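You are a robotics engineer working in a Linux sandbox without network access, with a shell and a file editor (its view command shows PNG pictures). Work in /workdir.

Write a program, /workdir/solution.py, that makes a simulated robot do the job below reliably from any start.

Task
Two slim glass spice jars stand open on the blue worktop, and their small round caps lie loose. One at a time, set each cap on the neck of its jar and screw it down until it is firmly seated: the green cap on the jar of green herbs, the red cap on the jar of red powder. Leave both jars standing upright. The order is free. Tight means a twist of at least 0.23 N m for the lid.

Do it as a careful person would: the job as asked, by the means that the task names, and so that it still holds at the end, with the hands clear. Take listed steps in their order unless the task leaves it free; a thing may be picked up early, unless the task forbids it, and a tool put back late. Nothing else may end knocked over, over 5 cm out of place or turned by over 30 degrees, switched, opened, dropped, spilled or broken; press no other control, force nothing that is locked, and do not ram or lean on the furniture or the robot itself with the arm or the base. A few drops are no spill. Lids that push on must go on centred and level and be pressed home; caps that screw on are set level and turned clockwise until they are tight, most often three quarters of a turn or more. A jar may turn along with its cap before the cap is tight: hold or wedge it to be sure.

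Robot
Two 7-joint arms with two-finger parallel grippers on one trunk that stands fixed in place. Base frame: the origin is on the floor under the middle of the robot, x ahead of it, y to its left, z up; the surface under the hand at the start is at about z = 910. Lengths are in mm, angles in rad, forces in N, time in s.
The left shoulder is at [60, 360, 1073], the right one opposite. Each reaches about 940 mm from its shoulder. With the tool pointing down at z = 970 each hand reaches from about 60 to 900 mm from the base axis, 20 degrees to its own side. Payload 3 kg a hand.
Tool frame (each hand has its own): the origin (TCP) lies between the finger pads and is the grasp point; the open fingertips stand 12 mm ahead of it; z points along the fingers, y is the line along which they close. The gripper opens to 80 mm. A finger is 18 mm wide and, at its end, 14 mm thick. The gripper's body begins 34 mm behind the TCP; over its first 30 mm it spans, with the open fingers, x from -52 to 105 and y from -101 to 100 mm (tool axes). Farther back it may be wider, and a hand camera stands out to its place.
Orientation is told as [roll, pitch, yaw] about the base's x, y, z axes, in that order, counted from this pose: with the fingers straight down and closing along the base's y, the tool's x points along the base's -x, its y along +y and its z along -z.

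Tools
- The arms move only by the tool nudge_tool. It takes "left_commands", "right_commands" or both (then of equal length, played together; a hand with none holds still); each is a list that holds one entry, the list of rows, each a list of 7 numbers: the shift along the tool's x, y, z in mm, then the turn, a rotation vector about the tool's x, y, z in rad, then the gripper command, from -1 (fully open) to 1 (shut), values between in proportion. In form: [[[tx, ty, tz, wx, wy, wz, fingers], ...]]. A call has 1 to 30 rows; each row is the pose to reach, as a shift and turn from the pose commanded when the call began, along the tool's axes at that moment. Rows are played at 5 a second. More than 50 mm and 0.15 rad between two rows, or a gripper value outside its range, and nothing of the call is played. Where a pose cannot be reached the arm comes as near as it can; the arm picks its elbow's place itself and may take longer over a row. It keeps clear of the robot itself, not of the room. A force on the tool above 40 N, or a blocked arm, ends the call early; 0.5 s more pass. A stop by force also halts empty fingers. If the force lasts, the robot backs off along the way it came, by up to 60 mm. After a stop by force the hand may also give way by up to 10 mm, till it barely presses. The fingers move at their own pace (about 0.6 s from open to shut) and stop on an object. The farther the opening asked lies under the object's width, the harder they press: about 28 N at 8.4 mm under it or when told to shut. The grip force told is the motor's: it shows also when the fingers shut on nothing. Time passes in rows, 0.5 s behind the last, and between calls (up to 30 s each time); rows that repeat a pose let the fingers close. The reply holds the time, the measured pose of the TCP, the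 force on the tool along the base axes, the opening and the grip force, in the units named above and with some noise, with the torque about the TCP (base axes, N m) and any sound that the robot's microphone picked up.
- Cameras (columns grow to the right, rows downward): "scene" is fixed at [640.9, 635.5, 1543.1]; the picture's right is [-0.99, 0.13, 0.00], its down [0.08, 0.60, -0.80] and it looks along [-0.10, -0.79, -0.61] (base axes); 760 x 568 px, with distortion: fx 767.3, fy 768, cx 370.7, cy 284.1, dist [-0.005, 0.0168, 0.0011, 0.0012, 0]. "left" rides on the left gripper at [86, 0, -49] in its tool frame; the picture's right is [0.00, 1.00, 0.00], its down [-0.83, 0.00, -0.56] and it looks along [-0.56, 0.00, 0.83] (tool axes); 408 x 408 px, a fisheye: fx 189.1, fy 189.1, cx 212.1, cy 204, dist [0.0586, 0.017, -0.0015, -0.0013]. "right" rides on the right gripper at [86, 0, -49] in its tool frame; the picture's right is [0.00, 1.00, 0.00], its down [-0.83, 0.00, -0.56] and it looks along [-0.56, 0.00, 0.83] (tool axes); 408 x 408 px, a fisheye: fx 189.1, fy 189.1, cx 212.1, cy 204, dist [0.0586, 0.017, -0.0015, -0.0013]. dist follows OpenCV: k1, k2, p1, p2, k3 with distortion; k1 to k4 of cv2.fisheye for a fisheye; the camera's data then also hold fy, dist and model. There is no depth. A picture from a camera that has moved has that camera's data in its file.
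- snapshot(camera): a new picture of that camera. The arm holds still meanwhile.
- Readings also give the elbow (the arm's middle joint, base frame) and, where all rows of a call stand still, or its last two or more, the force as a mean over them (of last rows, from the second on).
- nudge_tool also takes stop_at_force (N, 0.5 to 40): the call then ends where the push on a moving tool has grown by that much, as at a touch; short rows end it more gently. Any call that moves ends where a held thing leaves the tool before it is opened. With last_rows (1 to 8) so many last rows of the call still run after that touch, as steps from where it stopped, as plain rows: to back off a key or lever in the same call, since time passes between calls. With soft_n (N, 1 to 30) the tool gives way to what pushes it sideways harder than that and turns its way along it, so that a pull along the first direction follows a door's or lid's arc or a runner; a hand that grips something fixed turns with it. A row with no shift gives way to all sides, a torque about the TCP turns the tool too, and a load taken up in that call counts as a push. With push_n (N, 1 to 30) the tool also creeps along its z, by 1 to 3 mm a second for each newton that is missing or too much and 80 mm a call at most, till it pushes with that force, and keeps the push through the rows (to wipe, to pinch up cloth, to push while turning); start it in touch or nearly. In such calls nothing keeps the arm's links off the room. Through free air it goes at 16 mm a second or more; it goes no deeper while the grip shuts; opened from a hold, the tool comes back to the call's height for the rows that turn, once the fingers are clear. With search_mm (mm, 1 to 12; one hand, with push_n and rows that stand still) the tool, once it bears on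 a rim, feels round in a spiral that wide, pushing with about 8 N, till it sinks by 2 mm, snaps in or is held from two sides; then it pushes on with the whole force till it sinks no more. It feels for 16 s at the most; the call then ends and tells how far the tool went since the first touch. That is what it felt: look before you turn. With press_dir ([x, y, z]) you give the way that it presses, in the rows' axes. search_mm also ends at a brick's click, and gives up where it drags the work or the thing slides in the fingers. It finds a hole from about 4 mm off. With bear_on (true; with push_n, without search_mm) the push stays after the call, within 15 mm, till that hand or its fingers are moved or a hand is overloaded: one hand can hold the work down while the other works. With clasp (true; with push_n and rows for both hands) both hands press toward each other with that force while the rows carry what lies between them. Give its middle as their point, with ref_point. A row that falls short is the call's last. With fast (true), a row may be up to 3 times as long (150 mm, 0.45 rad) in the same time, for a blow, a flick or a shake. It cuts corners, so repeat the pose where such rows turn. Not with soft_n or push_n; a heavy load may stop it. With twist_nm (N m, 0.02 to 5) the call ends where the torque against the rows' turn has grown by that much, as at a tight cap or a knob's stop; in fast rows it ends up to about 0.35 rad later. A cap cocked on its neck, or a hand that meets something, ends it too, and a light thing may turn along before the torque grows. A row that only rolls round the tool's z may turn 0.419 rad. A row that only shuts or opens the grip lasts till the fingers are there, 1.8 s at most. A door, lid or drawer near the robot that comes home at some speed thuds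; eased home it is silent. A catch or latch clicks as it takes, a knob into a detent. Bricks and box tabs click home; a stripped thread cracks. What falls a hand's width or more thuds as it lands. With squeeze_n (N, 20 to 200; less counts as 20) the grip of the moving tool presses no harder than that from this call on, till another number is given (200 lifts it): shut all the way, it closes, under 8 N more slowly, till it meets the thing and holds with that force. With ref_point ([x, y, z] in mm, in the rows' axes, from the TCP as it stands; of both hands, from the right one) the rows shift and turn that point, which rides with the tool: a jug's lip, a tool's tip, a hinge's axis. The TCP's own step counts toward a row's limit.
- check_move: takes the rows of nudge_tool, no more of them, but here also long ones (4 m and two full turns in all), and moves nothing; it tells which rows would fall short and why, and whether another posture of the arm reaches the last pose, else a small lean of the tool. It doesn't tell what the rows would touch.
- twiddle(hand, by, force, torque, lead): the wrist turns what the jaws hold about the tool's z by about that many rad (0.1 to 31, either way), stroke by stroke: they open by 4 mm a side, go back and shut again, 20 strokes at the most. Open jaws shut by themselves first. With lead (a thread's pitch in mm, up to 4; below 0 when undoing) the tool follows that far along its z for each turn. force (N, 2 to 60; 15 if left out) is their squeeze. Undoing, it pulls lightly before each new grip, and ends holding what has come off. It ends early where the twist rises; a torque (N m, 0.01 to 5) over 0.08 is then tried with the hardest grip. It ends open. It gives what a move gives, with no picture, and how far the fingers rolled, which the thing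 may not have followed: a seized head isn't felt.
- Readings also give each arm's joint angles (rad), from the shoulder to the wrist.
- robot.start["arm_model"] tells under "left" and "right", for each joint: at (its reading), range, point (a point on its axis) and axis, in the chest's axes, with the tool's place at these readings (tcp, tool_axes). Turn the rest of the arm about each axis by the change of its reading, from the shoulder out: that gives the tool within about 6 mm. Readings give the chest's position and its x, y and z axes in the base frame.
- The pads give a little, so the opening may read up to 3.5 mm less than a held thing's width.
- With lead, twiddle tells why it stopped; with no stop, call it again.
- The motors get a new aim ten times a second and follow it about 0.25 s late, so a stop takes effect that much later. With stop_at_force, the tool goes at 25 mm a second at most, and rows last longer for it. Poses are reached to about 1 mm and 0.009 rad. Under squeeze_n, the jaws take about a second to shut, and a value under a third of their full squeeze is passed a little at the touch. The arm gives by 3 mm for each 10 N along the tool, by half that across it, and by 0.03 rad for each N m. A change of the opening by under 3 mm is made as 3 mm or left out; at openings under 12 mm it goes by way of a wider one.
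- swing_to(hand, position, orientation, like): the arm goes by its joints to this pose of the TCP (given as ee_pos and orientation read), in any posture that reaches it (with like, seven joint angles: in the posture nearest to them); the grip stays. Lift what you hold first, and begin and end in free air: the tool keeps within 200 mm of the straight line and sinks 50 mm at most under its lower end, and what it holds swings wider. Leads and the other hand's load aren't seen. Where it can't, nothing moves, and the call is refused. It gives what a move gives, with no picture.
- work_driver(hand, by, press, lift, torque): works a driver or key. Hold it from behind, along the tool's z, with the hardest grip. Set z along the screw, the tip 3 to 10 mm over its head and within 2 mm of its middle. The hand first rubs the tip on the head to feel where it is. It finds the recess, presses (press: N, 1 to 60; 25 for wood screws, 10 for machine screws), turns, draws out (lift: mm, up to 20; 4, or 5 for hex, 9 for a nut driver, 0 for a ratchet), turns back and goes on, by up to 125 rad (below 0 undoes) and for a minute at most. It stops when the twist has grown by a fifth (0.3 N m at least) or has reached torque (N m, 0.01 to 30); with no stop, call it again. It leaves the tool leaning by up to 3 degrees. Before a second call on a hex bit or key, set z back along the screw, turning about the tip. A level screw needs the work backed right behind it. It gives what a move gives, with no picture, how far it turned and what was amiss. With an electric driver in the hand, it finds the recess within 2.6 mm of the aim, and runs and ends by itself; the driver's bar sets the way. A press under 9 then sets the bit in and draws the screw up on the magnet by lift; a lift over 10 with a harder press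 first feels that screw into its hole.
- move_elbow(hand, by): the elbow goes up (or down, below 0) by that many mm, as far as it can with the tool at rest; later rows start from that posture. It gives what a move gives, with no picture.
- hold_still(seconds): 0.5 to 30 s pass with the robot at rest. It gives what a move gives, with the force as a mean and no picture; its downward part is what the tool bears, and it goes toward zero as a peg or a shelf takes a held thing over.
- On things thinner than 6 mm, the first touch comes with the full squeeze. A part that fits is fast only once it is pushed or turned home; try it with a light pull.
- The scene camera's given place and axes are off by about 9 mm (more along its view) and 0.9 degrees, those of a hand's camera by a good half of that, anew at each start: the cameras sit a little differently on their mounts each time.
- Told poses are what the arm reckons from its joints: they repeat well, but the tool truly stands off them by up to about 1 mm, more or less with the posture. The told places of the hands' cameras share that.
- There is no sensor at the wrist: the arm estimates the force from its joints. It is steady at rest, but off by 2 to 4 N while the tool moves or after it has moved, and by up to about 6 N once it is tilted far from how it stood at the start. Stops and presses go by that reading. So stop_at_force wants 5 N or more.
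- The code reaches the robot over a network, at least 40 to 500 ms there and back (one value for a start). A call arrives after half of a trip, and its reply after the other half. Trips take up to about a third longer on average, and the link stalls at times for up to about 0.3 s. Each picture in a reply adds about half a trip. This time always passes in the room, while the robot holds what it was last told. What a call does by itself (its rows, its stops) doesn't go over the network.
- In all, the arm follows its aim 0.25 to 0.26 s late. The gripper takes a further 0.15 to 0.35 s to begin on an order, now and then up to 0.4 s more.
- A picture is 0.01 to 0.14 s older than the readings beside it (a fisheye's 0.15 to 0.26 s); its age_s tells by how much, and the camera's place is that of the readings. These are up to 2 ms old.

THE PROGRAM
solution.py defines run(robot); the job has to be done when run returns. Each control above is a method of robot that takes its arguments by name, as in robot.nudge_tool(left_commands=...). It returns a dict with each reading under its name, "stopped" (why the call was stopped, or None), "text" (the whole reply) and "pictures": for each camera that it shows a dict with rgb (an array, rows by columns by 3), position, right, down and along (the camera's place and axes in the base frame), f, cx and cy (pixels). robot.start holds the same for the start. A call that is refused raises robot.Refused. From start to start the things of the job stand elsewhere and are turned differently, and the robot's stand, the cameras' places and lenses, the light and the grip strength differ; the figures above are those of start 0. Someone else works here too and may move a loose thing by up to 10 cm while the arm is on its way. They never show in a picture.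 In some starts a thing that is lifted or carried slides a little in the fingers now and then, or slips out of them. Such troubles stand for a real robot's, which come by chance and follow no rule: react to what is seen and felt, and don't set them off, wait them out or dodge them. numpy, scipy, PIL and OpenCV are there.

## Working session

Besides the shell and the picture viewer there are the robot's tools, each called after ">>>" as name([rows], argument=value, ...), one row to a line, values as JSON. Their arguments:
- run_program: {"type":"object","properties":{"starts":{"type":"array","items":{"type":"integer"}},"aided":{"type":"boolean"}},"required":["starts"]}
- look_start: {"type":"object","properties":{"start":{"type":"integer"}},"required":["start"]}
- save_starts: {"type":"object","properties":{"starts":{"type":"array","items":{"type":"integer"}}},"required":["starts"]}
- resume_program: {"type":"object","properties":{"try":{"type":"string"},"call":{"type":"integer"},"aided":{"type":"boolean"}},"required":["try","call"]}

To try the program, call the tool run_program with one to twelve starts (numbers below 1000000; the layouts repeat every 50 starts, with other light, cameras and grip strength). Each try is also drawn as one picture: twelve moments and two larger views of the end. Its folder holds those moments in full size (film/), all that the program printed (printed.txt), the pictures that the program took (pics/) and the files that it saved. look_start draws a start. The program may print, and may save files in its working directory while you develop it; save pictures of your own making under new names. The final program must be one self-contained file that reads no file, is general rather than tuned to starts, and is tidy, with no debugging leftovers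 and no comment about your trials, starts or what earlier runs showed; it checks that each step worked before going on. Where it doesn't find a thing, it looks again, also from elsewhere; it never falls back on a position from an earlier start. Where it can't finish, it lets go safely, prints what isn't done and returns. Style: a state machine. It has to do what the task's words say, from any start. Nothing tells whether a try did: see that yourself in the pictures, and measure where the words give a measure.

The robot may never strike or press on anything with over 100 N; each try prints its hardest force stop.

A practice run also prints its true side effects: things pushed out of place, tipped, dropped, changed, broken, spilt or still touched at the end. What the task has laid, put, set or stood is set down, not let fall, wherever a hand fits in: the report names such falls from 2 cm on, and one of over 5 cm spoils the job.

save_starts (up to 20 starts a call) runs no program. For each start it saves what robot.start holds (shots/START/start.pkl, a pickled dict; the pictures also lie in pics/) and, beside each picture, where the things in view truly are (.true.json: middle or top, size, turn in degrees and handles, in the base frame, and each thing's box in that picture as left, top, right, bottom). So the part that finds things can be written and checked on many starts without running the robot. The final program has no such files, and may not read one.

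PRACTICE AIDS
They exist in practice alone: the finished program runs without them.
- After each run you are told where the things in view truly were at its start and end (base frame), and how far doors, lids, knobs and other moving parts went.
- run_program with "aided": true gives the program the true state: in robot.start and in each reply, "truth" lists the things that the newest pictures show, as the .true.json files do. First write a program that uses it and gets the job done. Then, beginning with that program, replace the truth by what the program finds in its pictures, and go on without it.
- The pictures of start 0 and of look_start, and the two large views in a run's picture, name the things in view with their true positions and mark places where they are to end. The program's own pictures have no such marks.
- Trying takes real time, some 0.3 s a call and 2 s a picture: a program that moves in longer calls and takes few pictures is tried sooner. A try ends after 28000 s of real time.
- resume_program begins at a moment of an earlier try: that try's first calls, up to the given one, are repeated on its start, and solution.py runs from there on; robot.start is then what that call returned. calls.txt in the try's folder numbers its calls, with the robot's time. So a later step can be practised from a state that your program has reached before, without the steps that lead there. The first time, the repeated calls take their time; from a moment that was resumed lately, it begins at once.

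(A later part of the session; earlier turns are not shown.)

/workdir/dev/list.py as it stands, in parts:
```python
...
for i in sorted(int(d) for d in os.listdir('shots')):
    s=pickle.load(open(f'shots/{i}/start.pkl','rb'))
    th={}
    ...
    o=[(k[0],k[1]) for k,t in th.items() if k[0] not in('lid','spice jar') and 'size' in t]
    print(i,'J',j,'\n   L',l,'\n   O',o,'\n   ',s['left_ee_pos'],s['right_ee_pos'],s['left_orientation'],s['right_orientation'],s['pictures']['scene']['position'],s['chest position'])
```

```bash
cd /workdir; cat > dev/mont.py <<'E'
import pickle,numpy as np,cv2,sys
def mont(ids,cam,cols,scale,out):
    ims=[]
    for i in ids:
        s=pickle.load(open(f'shots/{i}/start.pkl','rb'))
        im=s['pictures'][cam]['rgb'][:,:,::-1].copy()
        print(i,cam,im.shape,{k:s['pictures'][cam][k] for k in('f','cx','cy','model')})
        im=cv2.resize(im,scale,interpolation=cv2.INTER_AREA)
        cv2.putText(im,str(i),(5,20),0,0.7,(0,255,255),2)
        ims.append(im)
    while len(ims)%cols: ims.append(ims[0]*0)
    cv2.imwrite(out,np.vstack([np.hstack(ims[r:r+cols]) for r in range(0,len(ims),cols)]))
mont(range(0,20),'scene',5,(380,284),'dev/m_scene0.png')
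mont(range(20,40),'scene',5,(380,284),'dev/m_scene1.png')
mont(range(0,12),'right',4,(408,408),'dev/m_right0.png')
mont(range(0,12),'left',4,(408,408),'dev/m_left0.png')
E
python3 dev/mont.py
```

```text
0 scene (568, 760, 3) {'f': 767.3, 'cx': 370.7, 'cy': 284.1, 'model': 'radial'}
1 scene (568, 760, 3) {'f': 661.4, 'cx': 370.7, 'cy': 284.1, 'model': 'radial'}
2 scene (568, 760, 3) {'f': 504.6, 'cx': 370.7, 'cy': 284.1, 'model': 'radial'}
3 scene (568, 760, 3) {'f': 767.3, 'cx': 370.7, 'cy': 284.1, 'model': 'radial'}
4 scene (568, 760, 3) {'f': 651.9, 'cx': 370.7, 'cy': 284.1, 'model': 'radial'}
5 scene (568, 760, 3) {'f': 767.3, 'cx': 370.7, 'cy': 284.1, 'model': 'radial'}
6 scene (568, 760, 3) {'f': 678.5, 'cx': 370.7, 'cy': 284.1, 'model': 'radial'}
7 scene (568, 760, 3) {'f': 757.0, 'cx': 370.7, 'cy': 284.1, 'model': 'radial'}
8 scene (568, 760, 3) {'f': 767.3, 'cx': 370.7, 'cy': 284.1, 'model': 'radial'}
9 scene (568, 760, 3) {'f': 767.3, 'cx': 370.7, 'cy': 284.1, 'model': 'radial'}
10 scene (568, 760, 3) {'f': 767.3, 'cx': 370.7, 'cy': 284.1, 'model': 'radial'}
11 scene (568, 760, 3) {'f': 719.4, 'cx': 370.7, 'cy': 284.1, 'model': 'radial'}
12 scene (568, 760, 3) {'f': 767.3, 'cx': 370.7, 'cy': 284.1, 'model': 'radial'}
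13 scene (568, 760, 3) {'f': 767.3, 'cx': 370.7, 'cy': 284.1, 'model': 'radial'}
14 scene (568, 760, 3) {'f': 766.5, 'cx': 370.7, 'cy': 284.1, 'model': 'radial'}
15 scene (568, 760, 3) {'f': 767.3, 'cx': 370.7, 'cy': 284.1, 'model': 'radial'}
16 scene (568, 760, 3) {'f': 767.3, 'cx': 370.7, 'cy': 284.1, 'model': 'radial'}
17 scene (568, 760, 3) {'f': 767.3, 'cx': 370.7, 'cy': 284.1, 'model': 'radial'}
18 scene (568, 760, 3) {'f': 613.1, 'cx': 370.7, 'cy': 284.1, 'model': 'radial'}
19 scene (568, 760, 3) {'f': 767.3, 'cx': 370.7, 'cy': 284.1, 'model': 'radial'}
20 scene (568, 760, 3) {'f': 767.3, 'cx': 370.7, 'cy': 284.1, 'model': 'radial'}
21 scene (568, 760, 3) {'f': 635.0, 'cx': 370.7, 'cy': 284.1, 'model': 'radial'}
22 scene (568, 760, 3) {'f': 740.4, 'cx': 370.7, 'cy': 284.1, 'model': 'radial'}
23 scene (568, 760, 3) {'f': 767.3, 'cx': 370.7, 'cy': 284.1, 'model': 'radial'}
24 scene (568, 760, 3) {'f': 601.8, 'cx': 370.7, 'cy': 284.1, 'model': 'radial'}
25 scene (568, 760, 3) {'f': 767.3, 'cx': 370.7, 'cy': 284.1, 'model': 'radial'}
26 scene (568, 760, 3) {'f': 767.3, 'cx': 370.7, 'cy': 284.1, 'model': 'radial'}
27 scene (568, 760, 3) {'f': 281.0, 'cx': 370.7, 'cy': 284.1, 'model': 'radial'}
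28 scene (568, 760, 3) {'f': 767.3, 'cx': 370.7, 'cy': 284.1, 'model': 'radial'}
29 scene (568, 760, 3) {'f': 634.3, 'cx': 370.7, 'cy': 284.1, 'model': 'radial'}
30 scene (568, 760, 3) {'f': 767.3, 'cx': 370.7, 'cy': 284.1, 'model': 'radial'}
31 scene (568, 760, 3) {'f': 767.3, 'cx': 370.7, 'cy': 284.1, 'model': 'radial'}
32 scene (568, 760, 3) {'f': 767.3, 'cx': 370.7, 'cy': 284.1, 'model': 'radial'}
33 scene (568, 760, 3) {'f': 767.3, 'cx': 370.7, 'cy': 284.1, 'model': 'radial'}
34 scene (568, 760, 3) {'f': 767.3, 'cx': 370.7, 'cy': 284.1, 'model': 'radial'}
35 scene (568, 760, 3) {'f': 767.3, 'cx': 370.7, 'cy': 284.1, 'model': 'radial'}
36 scene (568, 760, 3) {'f': 767.3, 'cx': 370.7, 'cy': 284.1, 'model': 'radial'}
37 scene (568, 760, 3) {'f': 767.3, 'cx': 370.7, 'cy': 284.1, 'model': 'radial'}
38 scene (568, 760, 3) {'f': 621.3, 'cx': 370.7, 'cy': 284.1, 'model': 'radial'}
39 scene (568, 760, 3) {'f': 715.8, 'cx': 370.7, 'cy': 284.1, 'model': 'radial'}
0 right (408, 408, 3) {'f': 189.1, 'cx': 212.1, 'cy': 204.0, 'model': 'fisheye'}
1 right (408, 408, 3) {'f': 189.1, 'cx': 212.1, 'cy': 204.0, 'model': 'fisheye'}
2 right (408, 408, 3) {'f': 189.1, 'cx': 212.1, 'cy': 204.0, 'model': 'fisheye'}
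3 right (408, 408, 3) {'f': 189.1, 'cx': 212.1, 'cy': 204.0, 'model': 'fisheye'}
4 right (408, 408, 3) {'f': 189.1, 'cx': 212.1, 'cy': 204.0, 'model': 'fisheye'}
5 right (408, 408, 3) {'f': 189.1, 'cx': 212.1, 'cy': 204.0, 'model': 'fisheye'}
6 right (408, 408, 3) {'f': 189.1, 'cx': 212.1, 'cy': 204.0, 'model': 'fisheye'}
7 right (408, 408, 3) {'f': 189.1, 'cx': 212.1, 'cy': 204.0, 'model': 'fisheye'}
8 right (408, 408, 3) {'f': 189.1, 'cx': 212.1, 'cy': 204.0, 'model': 'fisheye'}
9 right (408, 408, 3) {'f': 189.1, 'cx': 212.1, 'cy': 204.0, 'model': 'fisheye'}
10 right (408, 408, 3) {'f': 189.1, 'cx': 212.1, 'cy': 204.0, 'model': 'fisheye'}
11 right (408, 408, 3) {'f': 189.1, 'cx': 212.1, 'cy': 204.0, 'model': 'fisheye'}
0 left (408, 408, 3) {'f': 189.1, 'cx': 212.1, 'cy': 204.0, 'model': 'fisheye'}
1 left (408, 408, 3) {'f': 189.1, 'cx': 212.1, 'cy': 204.0, 'model': 'fisheye'}
2 left (408, 408, 3) {'f': 189.1, 'cx': 212.1, 'cy': 204.0, 'model': 'fisheye'}
3 left (408, 408, 3) {'f': 189.1, 'cx': 212.1, 'cy': 204.0, 'model': 'fisheye'}
4 left (408, 408, 3) {'f': 189.1, 'cx': 212.1, 'cy': 204.0, 'model': 'fisheye'}
5 left (408, 408, 3) {'f': 189.1, 'cx': 212.1, 'cy': 204.0, 'model': 'fisheye'}
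6 left (408, 408, 3) {'f': 189.1, 'cx': 212.1, 'cy': 204.0, 'model': 'fisheye'}
7 left (408, 408, 3) {'f': 189.1, 'cx': 212.1, 'cy': 204.0, 'model': 'fisheye'}
8 left (408, 408, 3) {'f': 189.1, 'cx': 212.1, 'cy': 204.0, 'model': 'fisheye'}
9 left (408, 408, 3) {'f': 189.1, 'cx': 212.1, 'cy': 204.0, 'model': 'fisheye'}
10 left (408, 408, 3) {'f': 189.1, 'cx': 212.1, 'cy': 204.0, 'model': 'fisheye'}
11 left (408, 408, 3) {'f': 189.1, 'cx': 212.1, 'cy': 204.0, 'model': 'fisheye'}
```

View /workdir/dev/m_scene0.png

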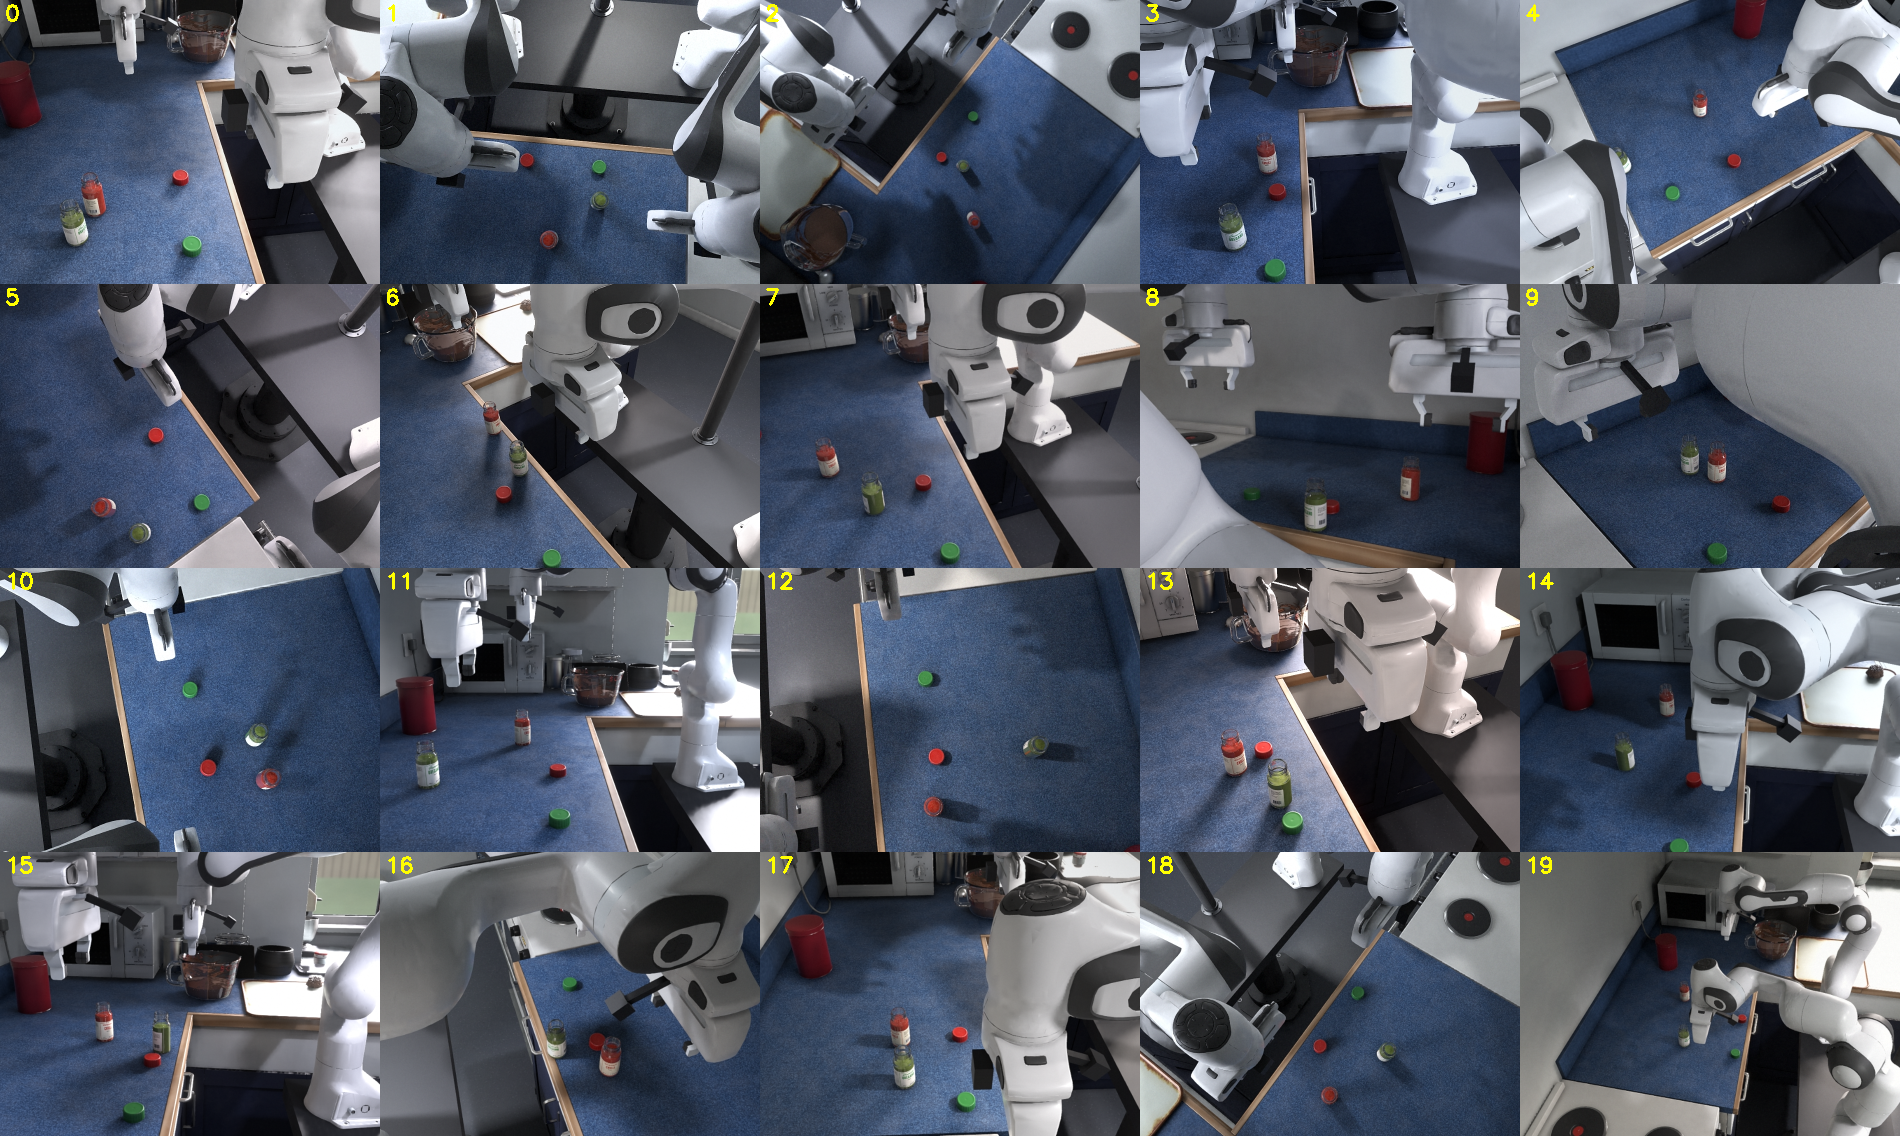

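View /workdir/dev/m_right0.png

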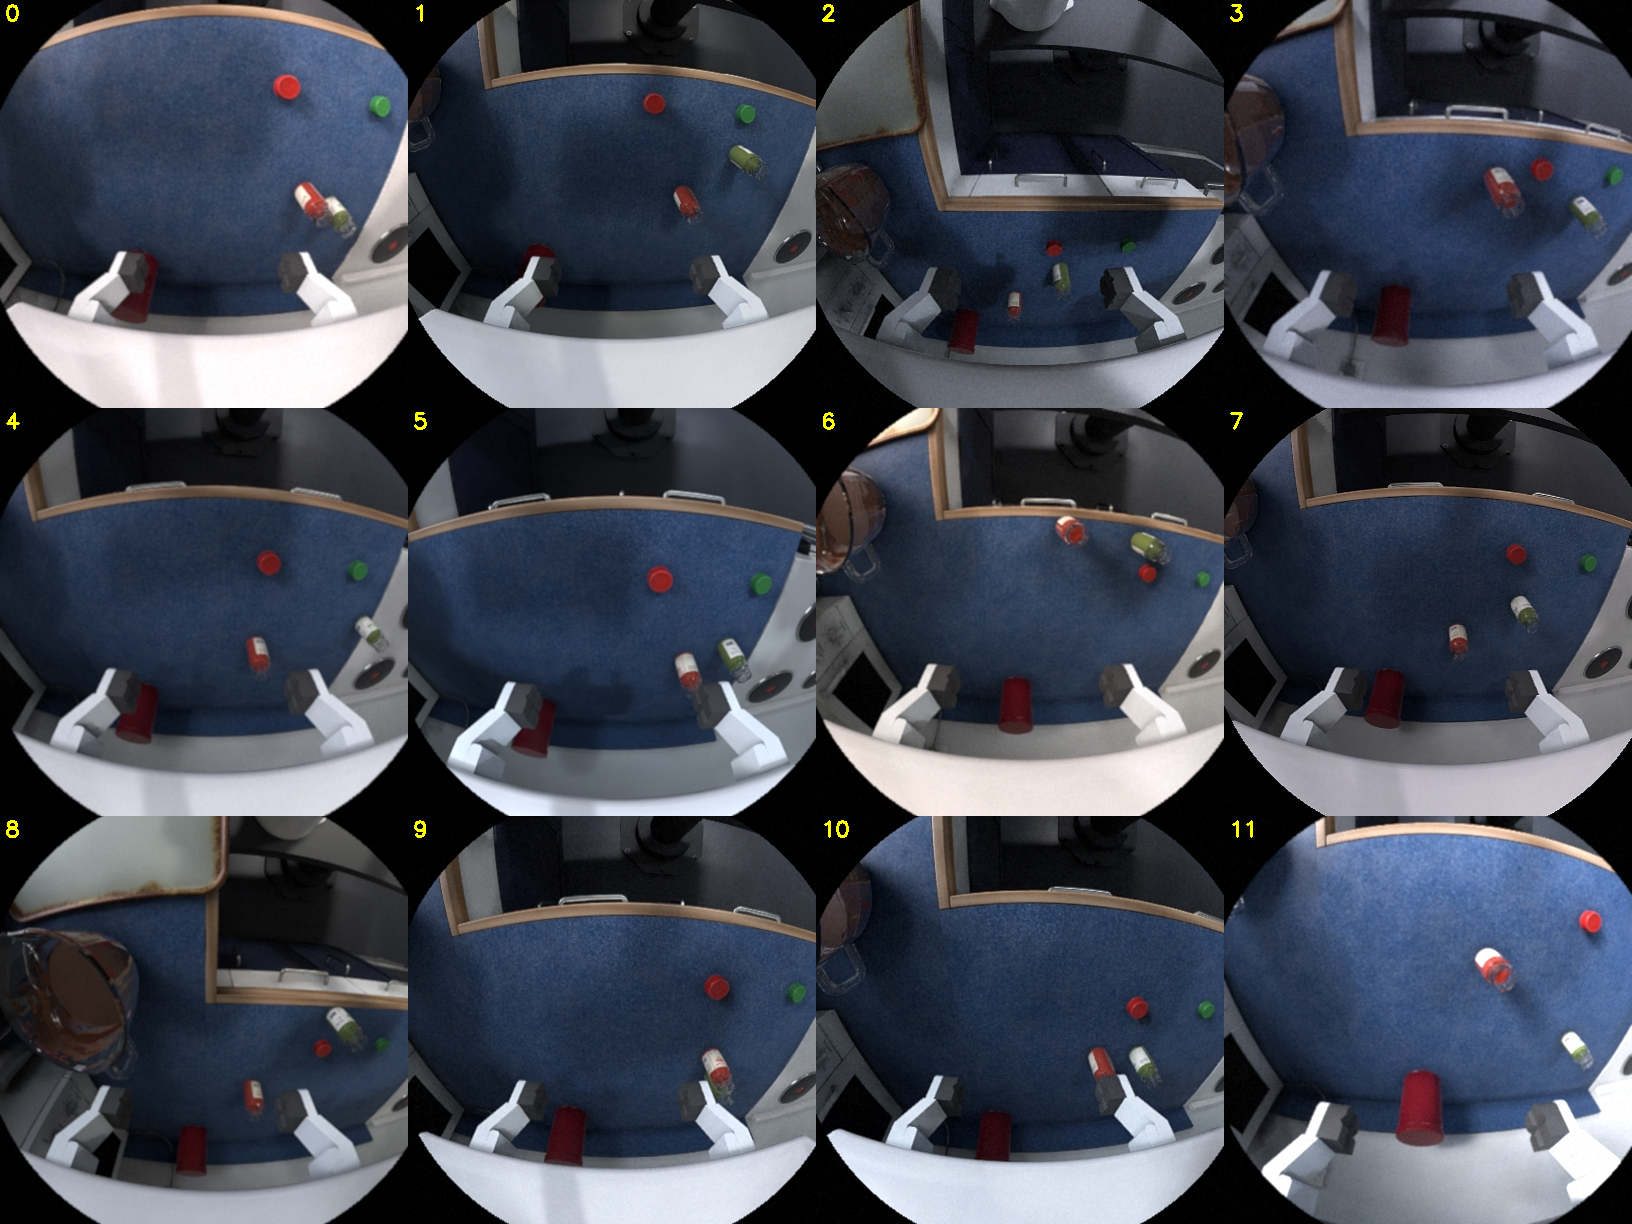

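```bash
cd /workdir; cat > dev/mounts.py <<'E'
import pickle,numpy as np,os,json,glob
from scipy.spatial.transform import Rotation as Ro
R0=np.diag([-1.,1,-1])
np.set_printoptions(precision=2,suppress=True,linewidth=200)
for i in sorted(int(d) for d in os.listdir('shots')):
    s=pickle.load(open(f'shots/{i}/start.pkl','rb'))
    o=[]
    for h in('left','right'):
        R=Ro.from_euler('xyz',s[h+'_orientation']).as_matrix()@R0
        p=s['pictures'][h]
        o.append((R.T@(p['position']-np.array(s[h+'_ee_pos'])),R.T@p['along'],R.T@p['right'],p['f']))
    print(i,*o[0],'|',*o[1], s['left_width'])
E
python3 dev/mounts.py
python3 - <<'E'
import pickle,cv2,numpy as np
s=pickle.load(open('/workdir/shots/13/start.pkl','rb'))
a=s['pictures']['scene']['rgb'][:,:,::-1]
s=pickle.load(open('/workdir/shots/8/start.pkl','rb'))
b=s['pictures']['scene']['rgb'][:,:,::-1]
s=pickle.load(open('/workdir/shots/11/start.pkl','rb'))
c=s['pictures']['scene']['rgb'][:,:,::-1]
s=pickle.load(open('/workdir/shots/15/start.pkl','rb'))
d=s['pictures']['scene']['rgb'][:,:,::-1]
cv2.imwrite('/workdir/dev/z.png',np.vstack([np.hstack([a,b]),np.hstack([c,d])]))
cv2.imwrite('/workdir/dev/z2.png',cv2.resize(a[300:568,130:400],None,fx=4,fy=4,interpolation=cv2.INTER_CUBIC))
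E
```

```text
0 [ 86.2    1.82 -48.4 ] [-0.56 -0.    0.83] [0. 1. 0.] 189.1 | [ 85.6  -0.5 -48.3] [-0.56 -0.    0.83] [0. 1. 0.] 189.1 80.1
1 [ 83.8  -0.8 -48.1] [-0.56 -0.    0.83] [0. 1. 0.] 189.1 | [ 86.8  -0.1 -48.5] [-0.56 -0.    0.83] [-0.  1.  0.] 189.1 80.0
2 [ 86.1   2.3 -48.5] [-0.56  0.    0.83] [ 0.  1. -0.] 189.1 | [ 85.5  -0.7 -48.4] [-0.56  0.    0.83] [-0.  1. -0.] 189.1 80.1
3 [ 88.3   0.1 -48.5] [-0.56  0.    0.83] [0. 1. 0.] 189.1 | [ 85.2   0.2 -48.6] [-0.56  0.    0.83] [0. 1. 0.] 189.1 80.0
4 [ 84.4   -0.07 -48.63] [-0.56  0.    0.83] [0. 1. 0.] 189.1 | [ 86.5   -0.17 -48.33] [-0.56  0.    0.83] [0. 1. 0.] 189.1 79.9
5 [ 87.3   1.5 -48.4] [-0.56 -0.    0.83] [0. 1. 0.] 189.1 | [ 85.2   -0.47 -48.4 ] [-0.56 -0.    0.83] [0. 1. 0.] 189.1 80.0
6 [ 86.   -1.9 -48.3] [-0.56  0.    0.83] [-0.  1. -0.] 189.1 | [ 86.5   0.7 -48.2] [-0.56  0.    0.83] [ 0.  1. -0.] 189.1 80.0
7 [ 85.2  -1.8 -48.5] [-0.56 -0.    0.83] [0. 1. 0.] 189.1 | [ 86.6   0.4 -48.6] [-0.56  0.    0.83] [0. 1. 0.] 189.1 80.0
8 [ 87.59  -0.94 -48.33] [-0.56  0.    0.83] [0. 1. 0.] 189.1 | [ 85.5    0.83 -48.1 ] [-0.56  0.    0.83] [0. 1. 0.] 189.1 80.0
9 [ 86.3   1.8 -48.6] [-0.56 -0.    0.83] [-0.  1. -0.] 189.1 | [ 85.5  -0.7 -48.7] [-0.56  0.    0.83] [ 0.  1. -0.] 189.1 80.0
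10 [ 87.31   1.05 -48.47] [-0.56 -0.    0.83] [0. 1. 0.] 189.1 | [ 85.4   0.  -48.7] [-0.56 -0.    0.83] [0. 1. 0.] 189.1 80.0
11 [ 86.3   1.6 -48.4] [-0.56  0.    0.83] [-0.  1. -0.] 189.1 | [ 85.6  -0.4 -48.5] [-0.56  0.    0.83] [-0.  1. -0.] 189.1 79.9
12 [ 86.1   1.5 -48.5] [-0.56  0.    0.83] [ 0.  1. -0.] 189.1 | [ 85.9   -0.47 -48.33] [-0.56  0.    0.83] [-0.  1. -0.] 189.1 80.0
13 [ 85.3   -1.85 -48.7 ] [-0.56  0.    0.83] [0. 1. 0.] 189.1 | [ 86.3   0.9 -48.2] [-0.56  0.    0.83] [ 0.  1. -0.] 189.1 80.0
14 [ 87.2   -1.17 -48.57] [-0.56 -0.    0.83] [-0.  1.  0.] 189.1 | [ 86.     0.4  -48.23] [-0.56 -0.    0.83] [-0.  1.  0.] 189.1 80.1
15 [ 84.7   1.  -48.2] [-0.56 -0.    0.83] [-0.  1.  0.] 189.1 | [ 86.2   -0.4  -48.63] [-0.56 -0.    0.83] [-0.  1.  0.] 189.1 79.9
16 [ 84.35  -0.64 -48.55] [-0.56 -0.    0.83] [-0.  1. -0.] 189.1 | [ 86.8   -0.21 -48.3 ] [-0.56  0.    0.83] [0. 1. 0.] 189.1 80.1
17 [ 84.9    0.53 -48.3 ] [-0.56  0.    0.83] [-0.  1. -0.] 189.1 | [ 86.2   -0.61 -48.5 ] [-0.56  0.    0.83] [-0.  1. -0.] 189.1 80.0
18 [ 84.7   1.8 -48.4] [-0.56 -0.    0.83] [-0.  1. -0.] 189.1 | [ 86.3   -0.95 -48.4 ] [-0.56  0.    0.83] [-0.  1. -0.] 189.1 80.0
19 [ 85.2   -1.1  -47.67] [-0.56 -0.    0.83] [-0.  1.  0.] 189.1 | [ 86.3    0.3  -48.77] [-0.56  0.    0.83] [0. 1. 0.] 189.1 80.0
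20 [ 85.4   1.7 -48.6] [-0.56  0.    0.83] [ 0.  1. -0.] 189.1 | [ 85.9  -0.8 -48.5] [-0.56 -0.    0.83] [-0.  1. -0.] 189.1 79.9
21 [ 86.6  -1.7 -48.5] [-0.56 -0.    0.83] [-0.  1.  0.] 189.1 | [ 86.    0.7 -48.5] [-0.56  0.    0.83] [ 0.  1. -0.] 189.1 80.0
22 [ 83.9  -0.5 -48.3] [-0.56 -0.    0.83] [-0.  1.  0.] 189.1 | [ 86.9   0.1 -48.4] [-0.56 -0.    0.83] [-0.  1.  0.] 189.1 79.9
23 [ 87.   -0.8 -48.3] [-0.56 -0.    0.83] [-0.  1.  0.] 189.1 | [ 85.8    0.63 -48.47] [-0.56 -0.    0.83] [-0.  1.  0.] 189.1 80.2
24 [ 87.9    0.6  -48.38] [-0.56  0.    0.83] [ 0.  1. -0.] 189.1 | [ 85.3   0.1 -48.6] [-0.56  0.    0.83] [ 0.  1. -0.] 189.1 80.0
25 [ 85.3   1.7 -48.4] [-0.56 -0.    0.83] [-0.  1.  0.] 189.1 | [ 86.2  -0.7 -48.4] [-0.56 -0.    0.83] [-0.  1. -0.] 189.1 80.2
26 [ 86.4   -1.27 -48.7 ] [-0.56  0.    0.83] [0. 1. 0.] 189.1 | [ 86.1   0.7 -48.5] [-0.56  0.    0.83] [ 0.  1. -0.] 189.1 80.2
27 [ 85.5   1.2 -48.4] [-0.56 -0.    0.83] [-0.  1.  0.] 189.1 | [ 86.   -0.7 -48.5] [-0.56 -0.    0.83] [-0.  1.  0.] 189.1 80.0
28 [ 84.8  -1.7 -48.4] [-0.56  0.    0.83] [-0.  1. -0.] 189.1 | [ 86.4   0.6 -48.5] [-0.56 -0.    0.83] [-0.  1. -0.] 189.1 79.9
29 [ 84.5   -1.45 -48.4 ] [-0.56  0.    0.83] [ 0.  1. -0.] 189.1 | [ 86.6   0.5 -48.4] [-0.56  0.    0.83] [-0.  1. -0.] 189.1 79.9
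30 [ 87.4   -0.7  -48.93] [-0.56 -0.    0.83] [-0.  1.  0.] 189.1 | [ 85.7    0.47 -48.2 ] [-0.56 -0.    0.83] [-0.  1.  0.] 189.1 80.0
31 [ 83.8   0.1 -48.5] [-0.56 -0.    0.83] [0. 1. 0.] 189.1 | [ 85.9   -0.72 -47.2 ] [-0.56 -0.    0.83] [0. 1. 0.] 189.1 80.0
32 [ 87.5  -1.  -48.4] [-0.56  0.    0.83] [0. 1. 0.] 189.1 | [ 85.7   0.5 -48.8] [-0.56  0.    0.83] [ 0.  1. -0.] 189.1 79.9
33 [ 84.9   1.6 -48.3] [-0.56 -0.    0.83] [0. 1. 0.] 189.1 | [ 86.2   -0.71 -48.7 ] [-0.56  0.    0.83] [ 0.  1. -0.] 189.1 79.9
34 [ 83.8    0.03 -48.3 ] [-0.56 -0.    0.83] [0. 1. 0.] 189.1 | [ 86.6  -0.6 -48.5] [-0.56 -0.    0.83] [-0.  1.  0.] 189.1 80.0
35 [ 87.2  -0.9 -48.8] [-0.56 -0.    0.83] [-0.  1.  0.] 189.1 | [ 85.6    0.59 -48.3 ] [-0.56 -0.    0.83] [-0.  1.  0.] 189.1 80.0
36 [ 85.8   1.8 -48.5] [-0.56  0.    0.83] [-0.  1. -0.] 189.1 | [ 85.7   -0.93 -48.3 ] [-0.56 -0.    0.83] [-0.  1. -0.] 189.1 79.9
37 [ 87.3   1.1 -48.6] [-0.56 -0.    0.83] [-0.  1. -0.] 189.1 | [ 85.5   -0.13 -48.77] [-0.56 -0.    0.83] [-0.  1.  0.] 189.1 80.0
38 [ 85.   -1.6 -48.8] [-0.56  0.    0.83] [-0.  1. -0.] 189.1 | [ 86.3    0.43 -48.7 ] [-0.56  0.    0.83] [ 0.  1. -0.] 189.1 80.0
39 [ 86.9  -1.4 -48.4] [-0.56 -0.    0.83] [-0.  1.  0.] 189.1 | [ 86.    0.5 -48.6] [-0.56 -0.    0.83] [-0.  1.  0.] 189.1 80.1
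```

View /workdir/dev/z.png

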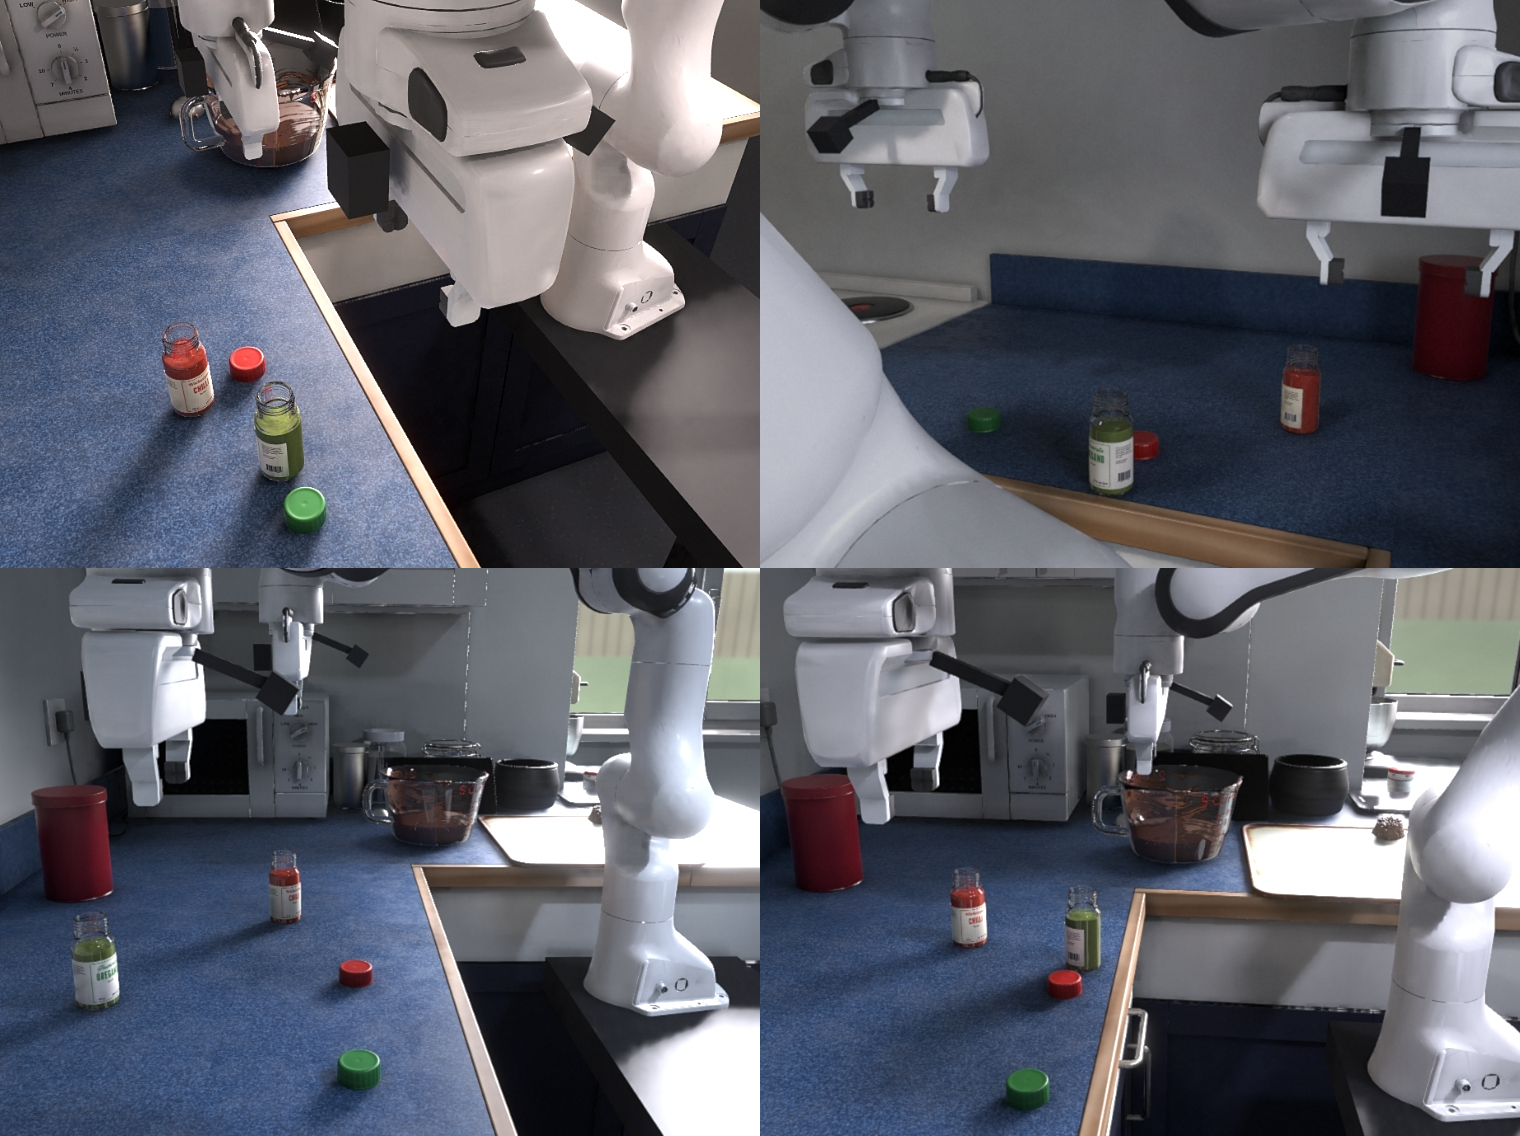

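View /workdir/dev/z2.png

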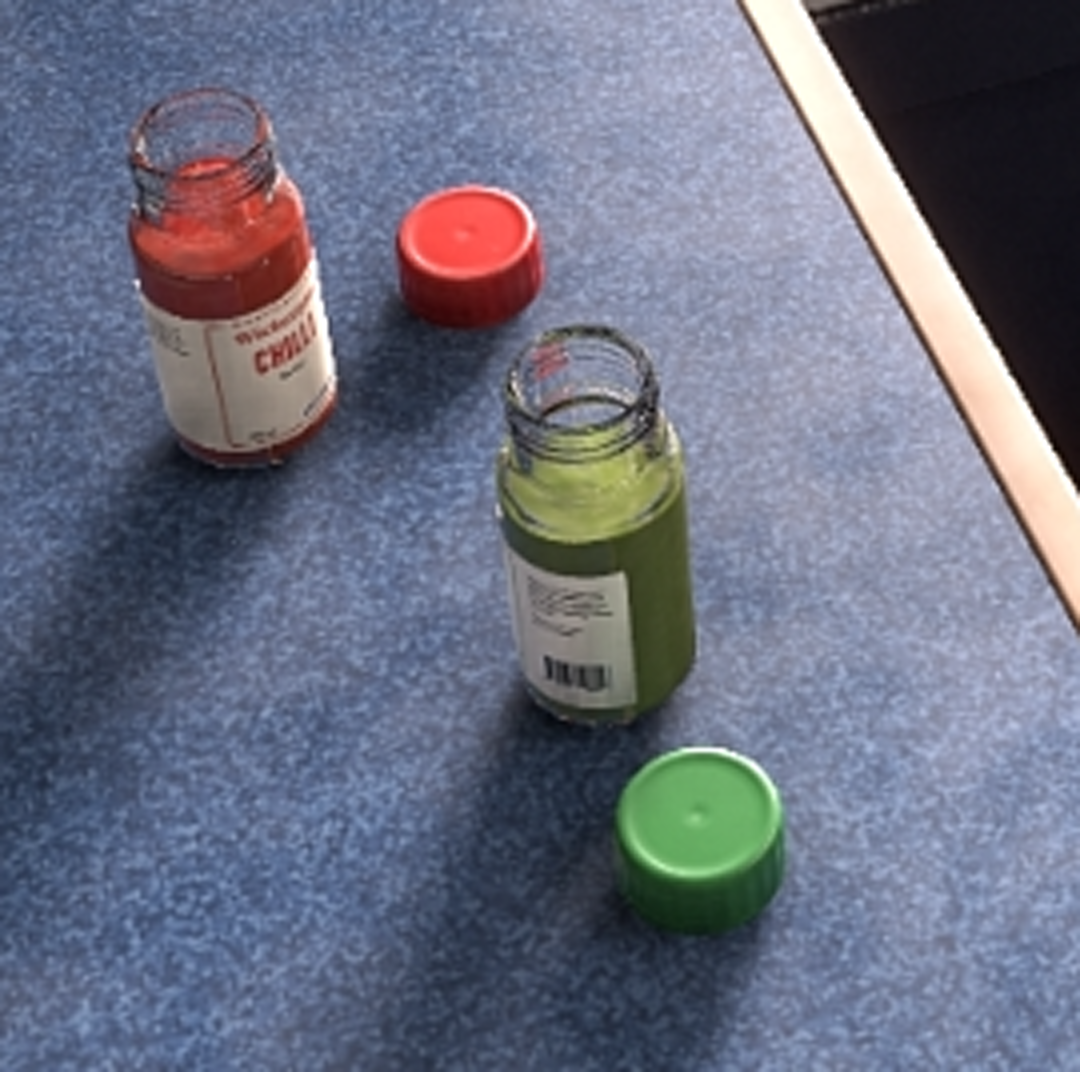

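```bash
cd /workdir; cat > dev/lib0.py <<'E'
import numpy as np, pickle, json
from scipy.spatial.transform import Rotation as Ro
np.set_printoptions(precision=3,suppress=True,linewidth=200)
R0=np.diag([-1.,1,-1])
def rot(rpy): return Ro.from_euler('xyz',rpy).as_matrix()@R0
def down(yaw): return rot([0,0,yaw])
class B:
    def __init__(s,robot):
        s.r=robot; s.last=robot.start; s.g={'left':-1.,'right':-1.}; s.log=[]; s.truth=robot.start.get('truth')
    def take(s,rep,tag=''):
        s.last=rep; s.log.append((tag,rep))
        if rep.get('truth'): s.truth=rep['truth']
        return rep
    def pose(s,h): return np.array(s.last[h+'_ee_pos'],float),rot(s.last[h+'_orientation'])
    def rows(s,h,rows,tag='',**k):
        rep=s.r.nudge_tool(**{h+'_commands':[[list(map(float,r)) for r in rows]]},**k)
        s.g[h]=rows[-1][6]
        return s.take(rep,tag)
    def go(s,h,p,R=None,g=None,step=40,ang=0.14,tag='',hold=0,**k):
        while True:
            p0,Rc=s.pose(h)
            if R is None: R=Rc
            if g is None: g=s.g[h]
            d=Rc.T@(np.array(p,float)-p0); w=Ro.from_matrix(Rc.T@R).as_rotvec()
            n=max(1,int(np.ceil(max(np.linalg.norm(d)/step,np.linalg.norm(w)/ang))))
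            rows=[[*(d*i/n),*(w*i/n),g] for i in range(1,n+1)]
            rows+= [rows[-1]]*hold
            rep=s.rows(h,rows[:30],tag,**k)
            if len(rows)<=30 or rep['stopped']: return rep
    def show(s,h,tag=''):
        r=s.last
        print(tag,'t',r['time'],r[h+'_ee_pos'],r[h+'_orientation'],'F',r[h+'_ft_force'],'T',r[h+'_torque'],'w',r[h+'_width'],r[h+'_grip_force'],'q7',r[h+'_joint angles'][6],r['stopped'],[l for l in r['text'].split('\n') if not l.startswith(('left_','right_','chest','time'))])
    def dump(s,name='log.pkl'):
        pickle.dump([(t,dict(r)) for t,r in s.log],open(name,'wb'))
E
cat > dev/e1.py <<'E'
def run(robot):
    b=B(robot); h='right'
    try:
        print(robot.start['truth'])
        cap=np.array([468,-180.]); jar=np.array([669,-95.])
        r=b.go(h,[*cap,1080],down(0)); print(r['text']); print(r.keys(), list(r['pictures'])); b.show(h)
        b.go(h,[*cap,970],down(0)); b.show(h)
        b.go(h,[*cap,925],down(0),step=15); b.show(h)
        b.rows(h,[[0,0,0,0,0,0,1]]); b.show(h,'grip')
        b.go(h,[*cap,1080],down(0)); b.show(h)
        b.go(h,[*jar,1060],down(1.8)); b.show(h)
        b.go(h,[*jar,1035],down(1.8)); b.show(h)
        b.go(h,[*jar,1000],down(1.8),step=3,stop_at_force=6); b.show(h,'touch')
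        print([t for t in b.truth if t['name'] in('lid','spice jar')])
        for i in range(5):
            g=1
            b.rows(h,[[0,0,0,0,0,0.15*k,g] for k in range(1,6)],push_n=10,twist_nm=0.3); b.show(h,'turn')
            print([t for t in b.truth if t['name'] in('lid','spice jar') and np.hypot(*(np.array(t['centre'][:2])-jar))<30])
    finally:
        b.dump()
E
cat dev/lib0.py dev/e1.py > solution.py
```

```text
(no output)
```

>>> run_program(starts=[1], aided=true)

```text
start 1: the program ran to its end; ended at 22 s after 13 calls; force stops 0; side effects: spice/cap is still touched; picture: runs/003_start1/film.png
truly, at the start (base frame, mm): spice jar middle [561.0, 24.0, 960.0], turned 161.0 degrees; spice jar middle [669.0, -95.0, 960.0], turned 107.0 degrees; lid middle [468.0, 20.0, 919.0], turned -90.0 degrees; lid middle [468.0, -180.0, 919.0], turned -90.0 degrees; cooker oven dial middle [448.0, 342.0, 857.0], turned to 0.0 degrees (shut 0.0, open 260.0); cooker-side drawer middle [606.0, 80.0, 771.0], slid to 0.0 (shut 0.0, open 380.0); cooker front right knob middle [448.0, 473.0, 857.0], turned to 180.0 degrees (shut 180.0, open 0.0)
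truly, at the end (base frame, mm): spice jar middle [561.0, 24.0, 960.0], turned 161.0 degrees; spice jar middle [670.0, -95.0, 960.0], turned 99.0 degrees; lid middle [670.0, -95.0, 1005.0], turned 158.0 degrees; lid middle [468.0, 20.0, 919.0], turned -90.0 degrees; cooker oven dial middle [448.0, 342.0, 857.0], turned to 0.0 degrees (shut 0.0, open 260.0); cooker front right knob middle [448.0, 473.0, 857.0], turned to 180.0 degrees (shut 180.0, open 0.0)
truly, parts that move: cooker oven dial turns from 0 (shut) to 260 (open) degrees: 0 at the start, 0 to 0 on the way, 0 at the end; cooker-side drawer slides from 0 (shut) to 380 (open) mm: 0 at the start, 0 to 0 on the way, 0 at the end; cooker front right knob turns from 180 (shut) to 0 (open) degrees: 180 at the start, 180 to 180 on the way, 180 at the end; corner drawer slides from 0 (shut) to 380 (open) mm: 0 at the start, 0 to 0 on the way, 0 at the end
.0, 1017.0]}, {'name': 'lid', 'centre': [468.0, 20.0, 919.0], 'size': [39.0, 39.0, 18.0], 'yaw': -90.0, 'tilt': 0, 'foot_top_z': [910.0, 928.0]}]
turn t 14.6 [669.8, -95.5, 1013.1] [0.0, 0.0, 1.047] F [-1.3, -0.3, 8.5] T [-0.04, 0.14, 0.09] w 38.4 43.0 q7 -0.597 None ["right joints allow a turn about the tool's z of: [2.793, -3.491]"]
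[{'name': 'spice jar', 'centre': [670.0, -96.0, 960.0], 'size': [43.0, 43.0, 100.0], 'yaw': 102.0, 'tilt': 0, 'foot_top_z': [910.0, 1010.0]}, {'name': 'lid', 'centre': [670.0, -96.0, 1007.0], 'size': [39.0, 39.0, 18.0], 'yaw': -30.0, 'tilt': 0, 'foot_top_z': [998.0, 1016.0]}]
turn t 16.1 [670.0, -95.7, 1012.6] [0.0, -0.002, 0.295] F [-3.6, -2.1, 10.8] T [0.06, 0.18, -0.03] w 38.4 42.7 q7 0.127 None ["right joints allow a turn about the tool's z of: [2.094, -4.189]"]
[{'name': 'spice jar', 'centre': [670.0, -96.0, 960.0], 'size': [43.0, 43.0, 100.0], 'yaw': 102.0, 'tilt': 0, 'foot_top_z': [910.0, 1010.0]}, {'name': 'lid', 'centre': [670.0, -96.0, 1007.0], 'size': [39.0, 39.0, 18.0], 'yaw': -73.0, 'tilt': 0, 'foot_top_z': [998.0, 1016.0]}]
turn t 18.1 [670.0, -95.9, 1012.2] [0.0, -0.003, -0.454] F [-3.0, 1.7, 8.3] T [-0.23, 0.11, 0.04] w 38.4 43.2 q7 0.85 None ["right joints allow a turn about the tool's z of: [1.222, -4.712]"]
[{'name': 'spice jar', 'centre': [670.0, -96.0, 960.0], 'size': [43.0, 43.0, 100.0], 'yaw': 101.0, 'tilt': 0, 'foot_top_z': [910.0, 1010.0]}, {'name': 'lid', 'centre': [670.0, -96.0, 1006.0], 'size': [39.0, 39.0, 18.0], 'yaw': -116.0, 'tilt': 0, 'foot_top_z': [997.0, 1015.0]}]
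turn t 19.7 [670.2, -95.8, 1011.8] [0.002, -0.003, -1.206] F [-1.5, -1.7, 11.3] T [-0.15, 0.41, -0.13] w 38.4 42.6 q7 1.576 None ["right joints allow a turn about the tool's z of: [0.524, -5.76]"]
[{'name': 'spice jar', 'centre': [670.0, -95.0, 960.0], 'size': [43.0, 43.0, 100.0], 'yaw': 100.0, 'tilt': 0, 'foot_top_z': [910.0, 1010.0]}, {'name': 'lid', 'centre': [670.0, -95.0, 1006.0], 'size': [39.0, 39.0, 18.0], 'yaw': -159.0, 'tilt': 0, 'foot_top_z': [997.0, 1015.0]}]
turn t 21.7 [669.7, -95.9, 1011.4] [0.005, 0.002, -1.956] F [-0.5, -1.9, 10.5] T [0.0, 0.13, 0.07] w 38.4 43.3 q7 2.096 None ["right joints allow a turn about the tool's z of: [0.175, -6.109]"]
[{'name': 'spice jar', 'centre': [670.0, -95.0, 960.0], 'size': [43.0, 43.0, 100.0], 'yaw': 99.0, 'tilt': 0, 'foot_top_z': [910.0, 1010.0]}, {'name': 'lid', 'centre': [670.0, -95.0, 1005.0], 'size': [39.0, 39.0, 18.0], 'yaw': 158.0, 'tilt': 0, 'foot_top_z': [996.0, 1014.0]}]
```

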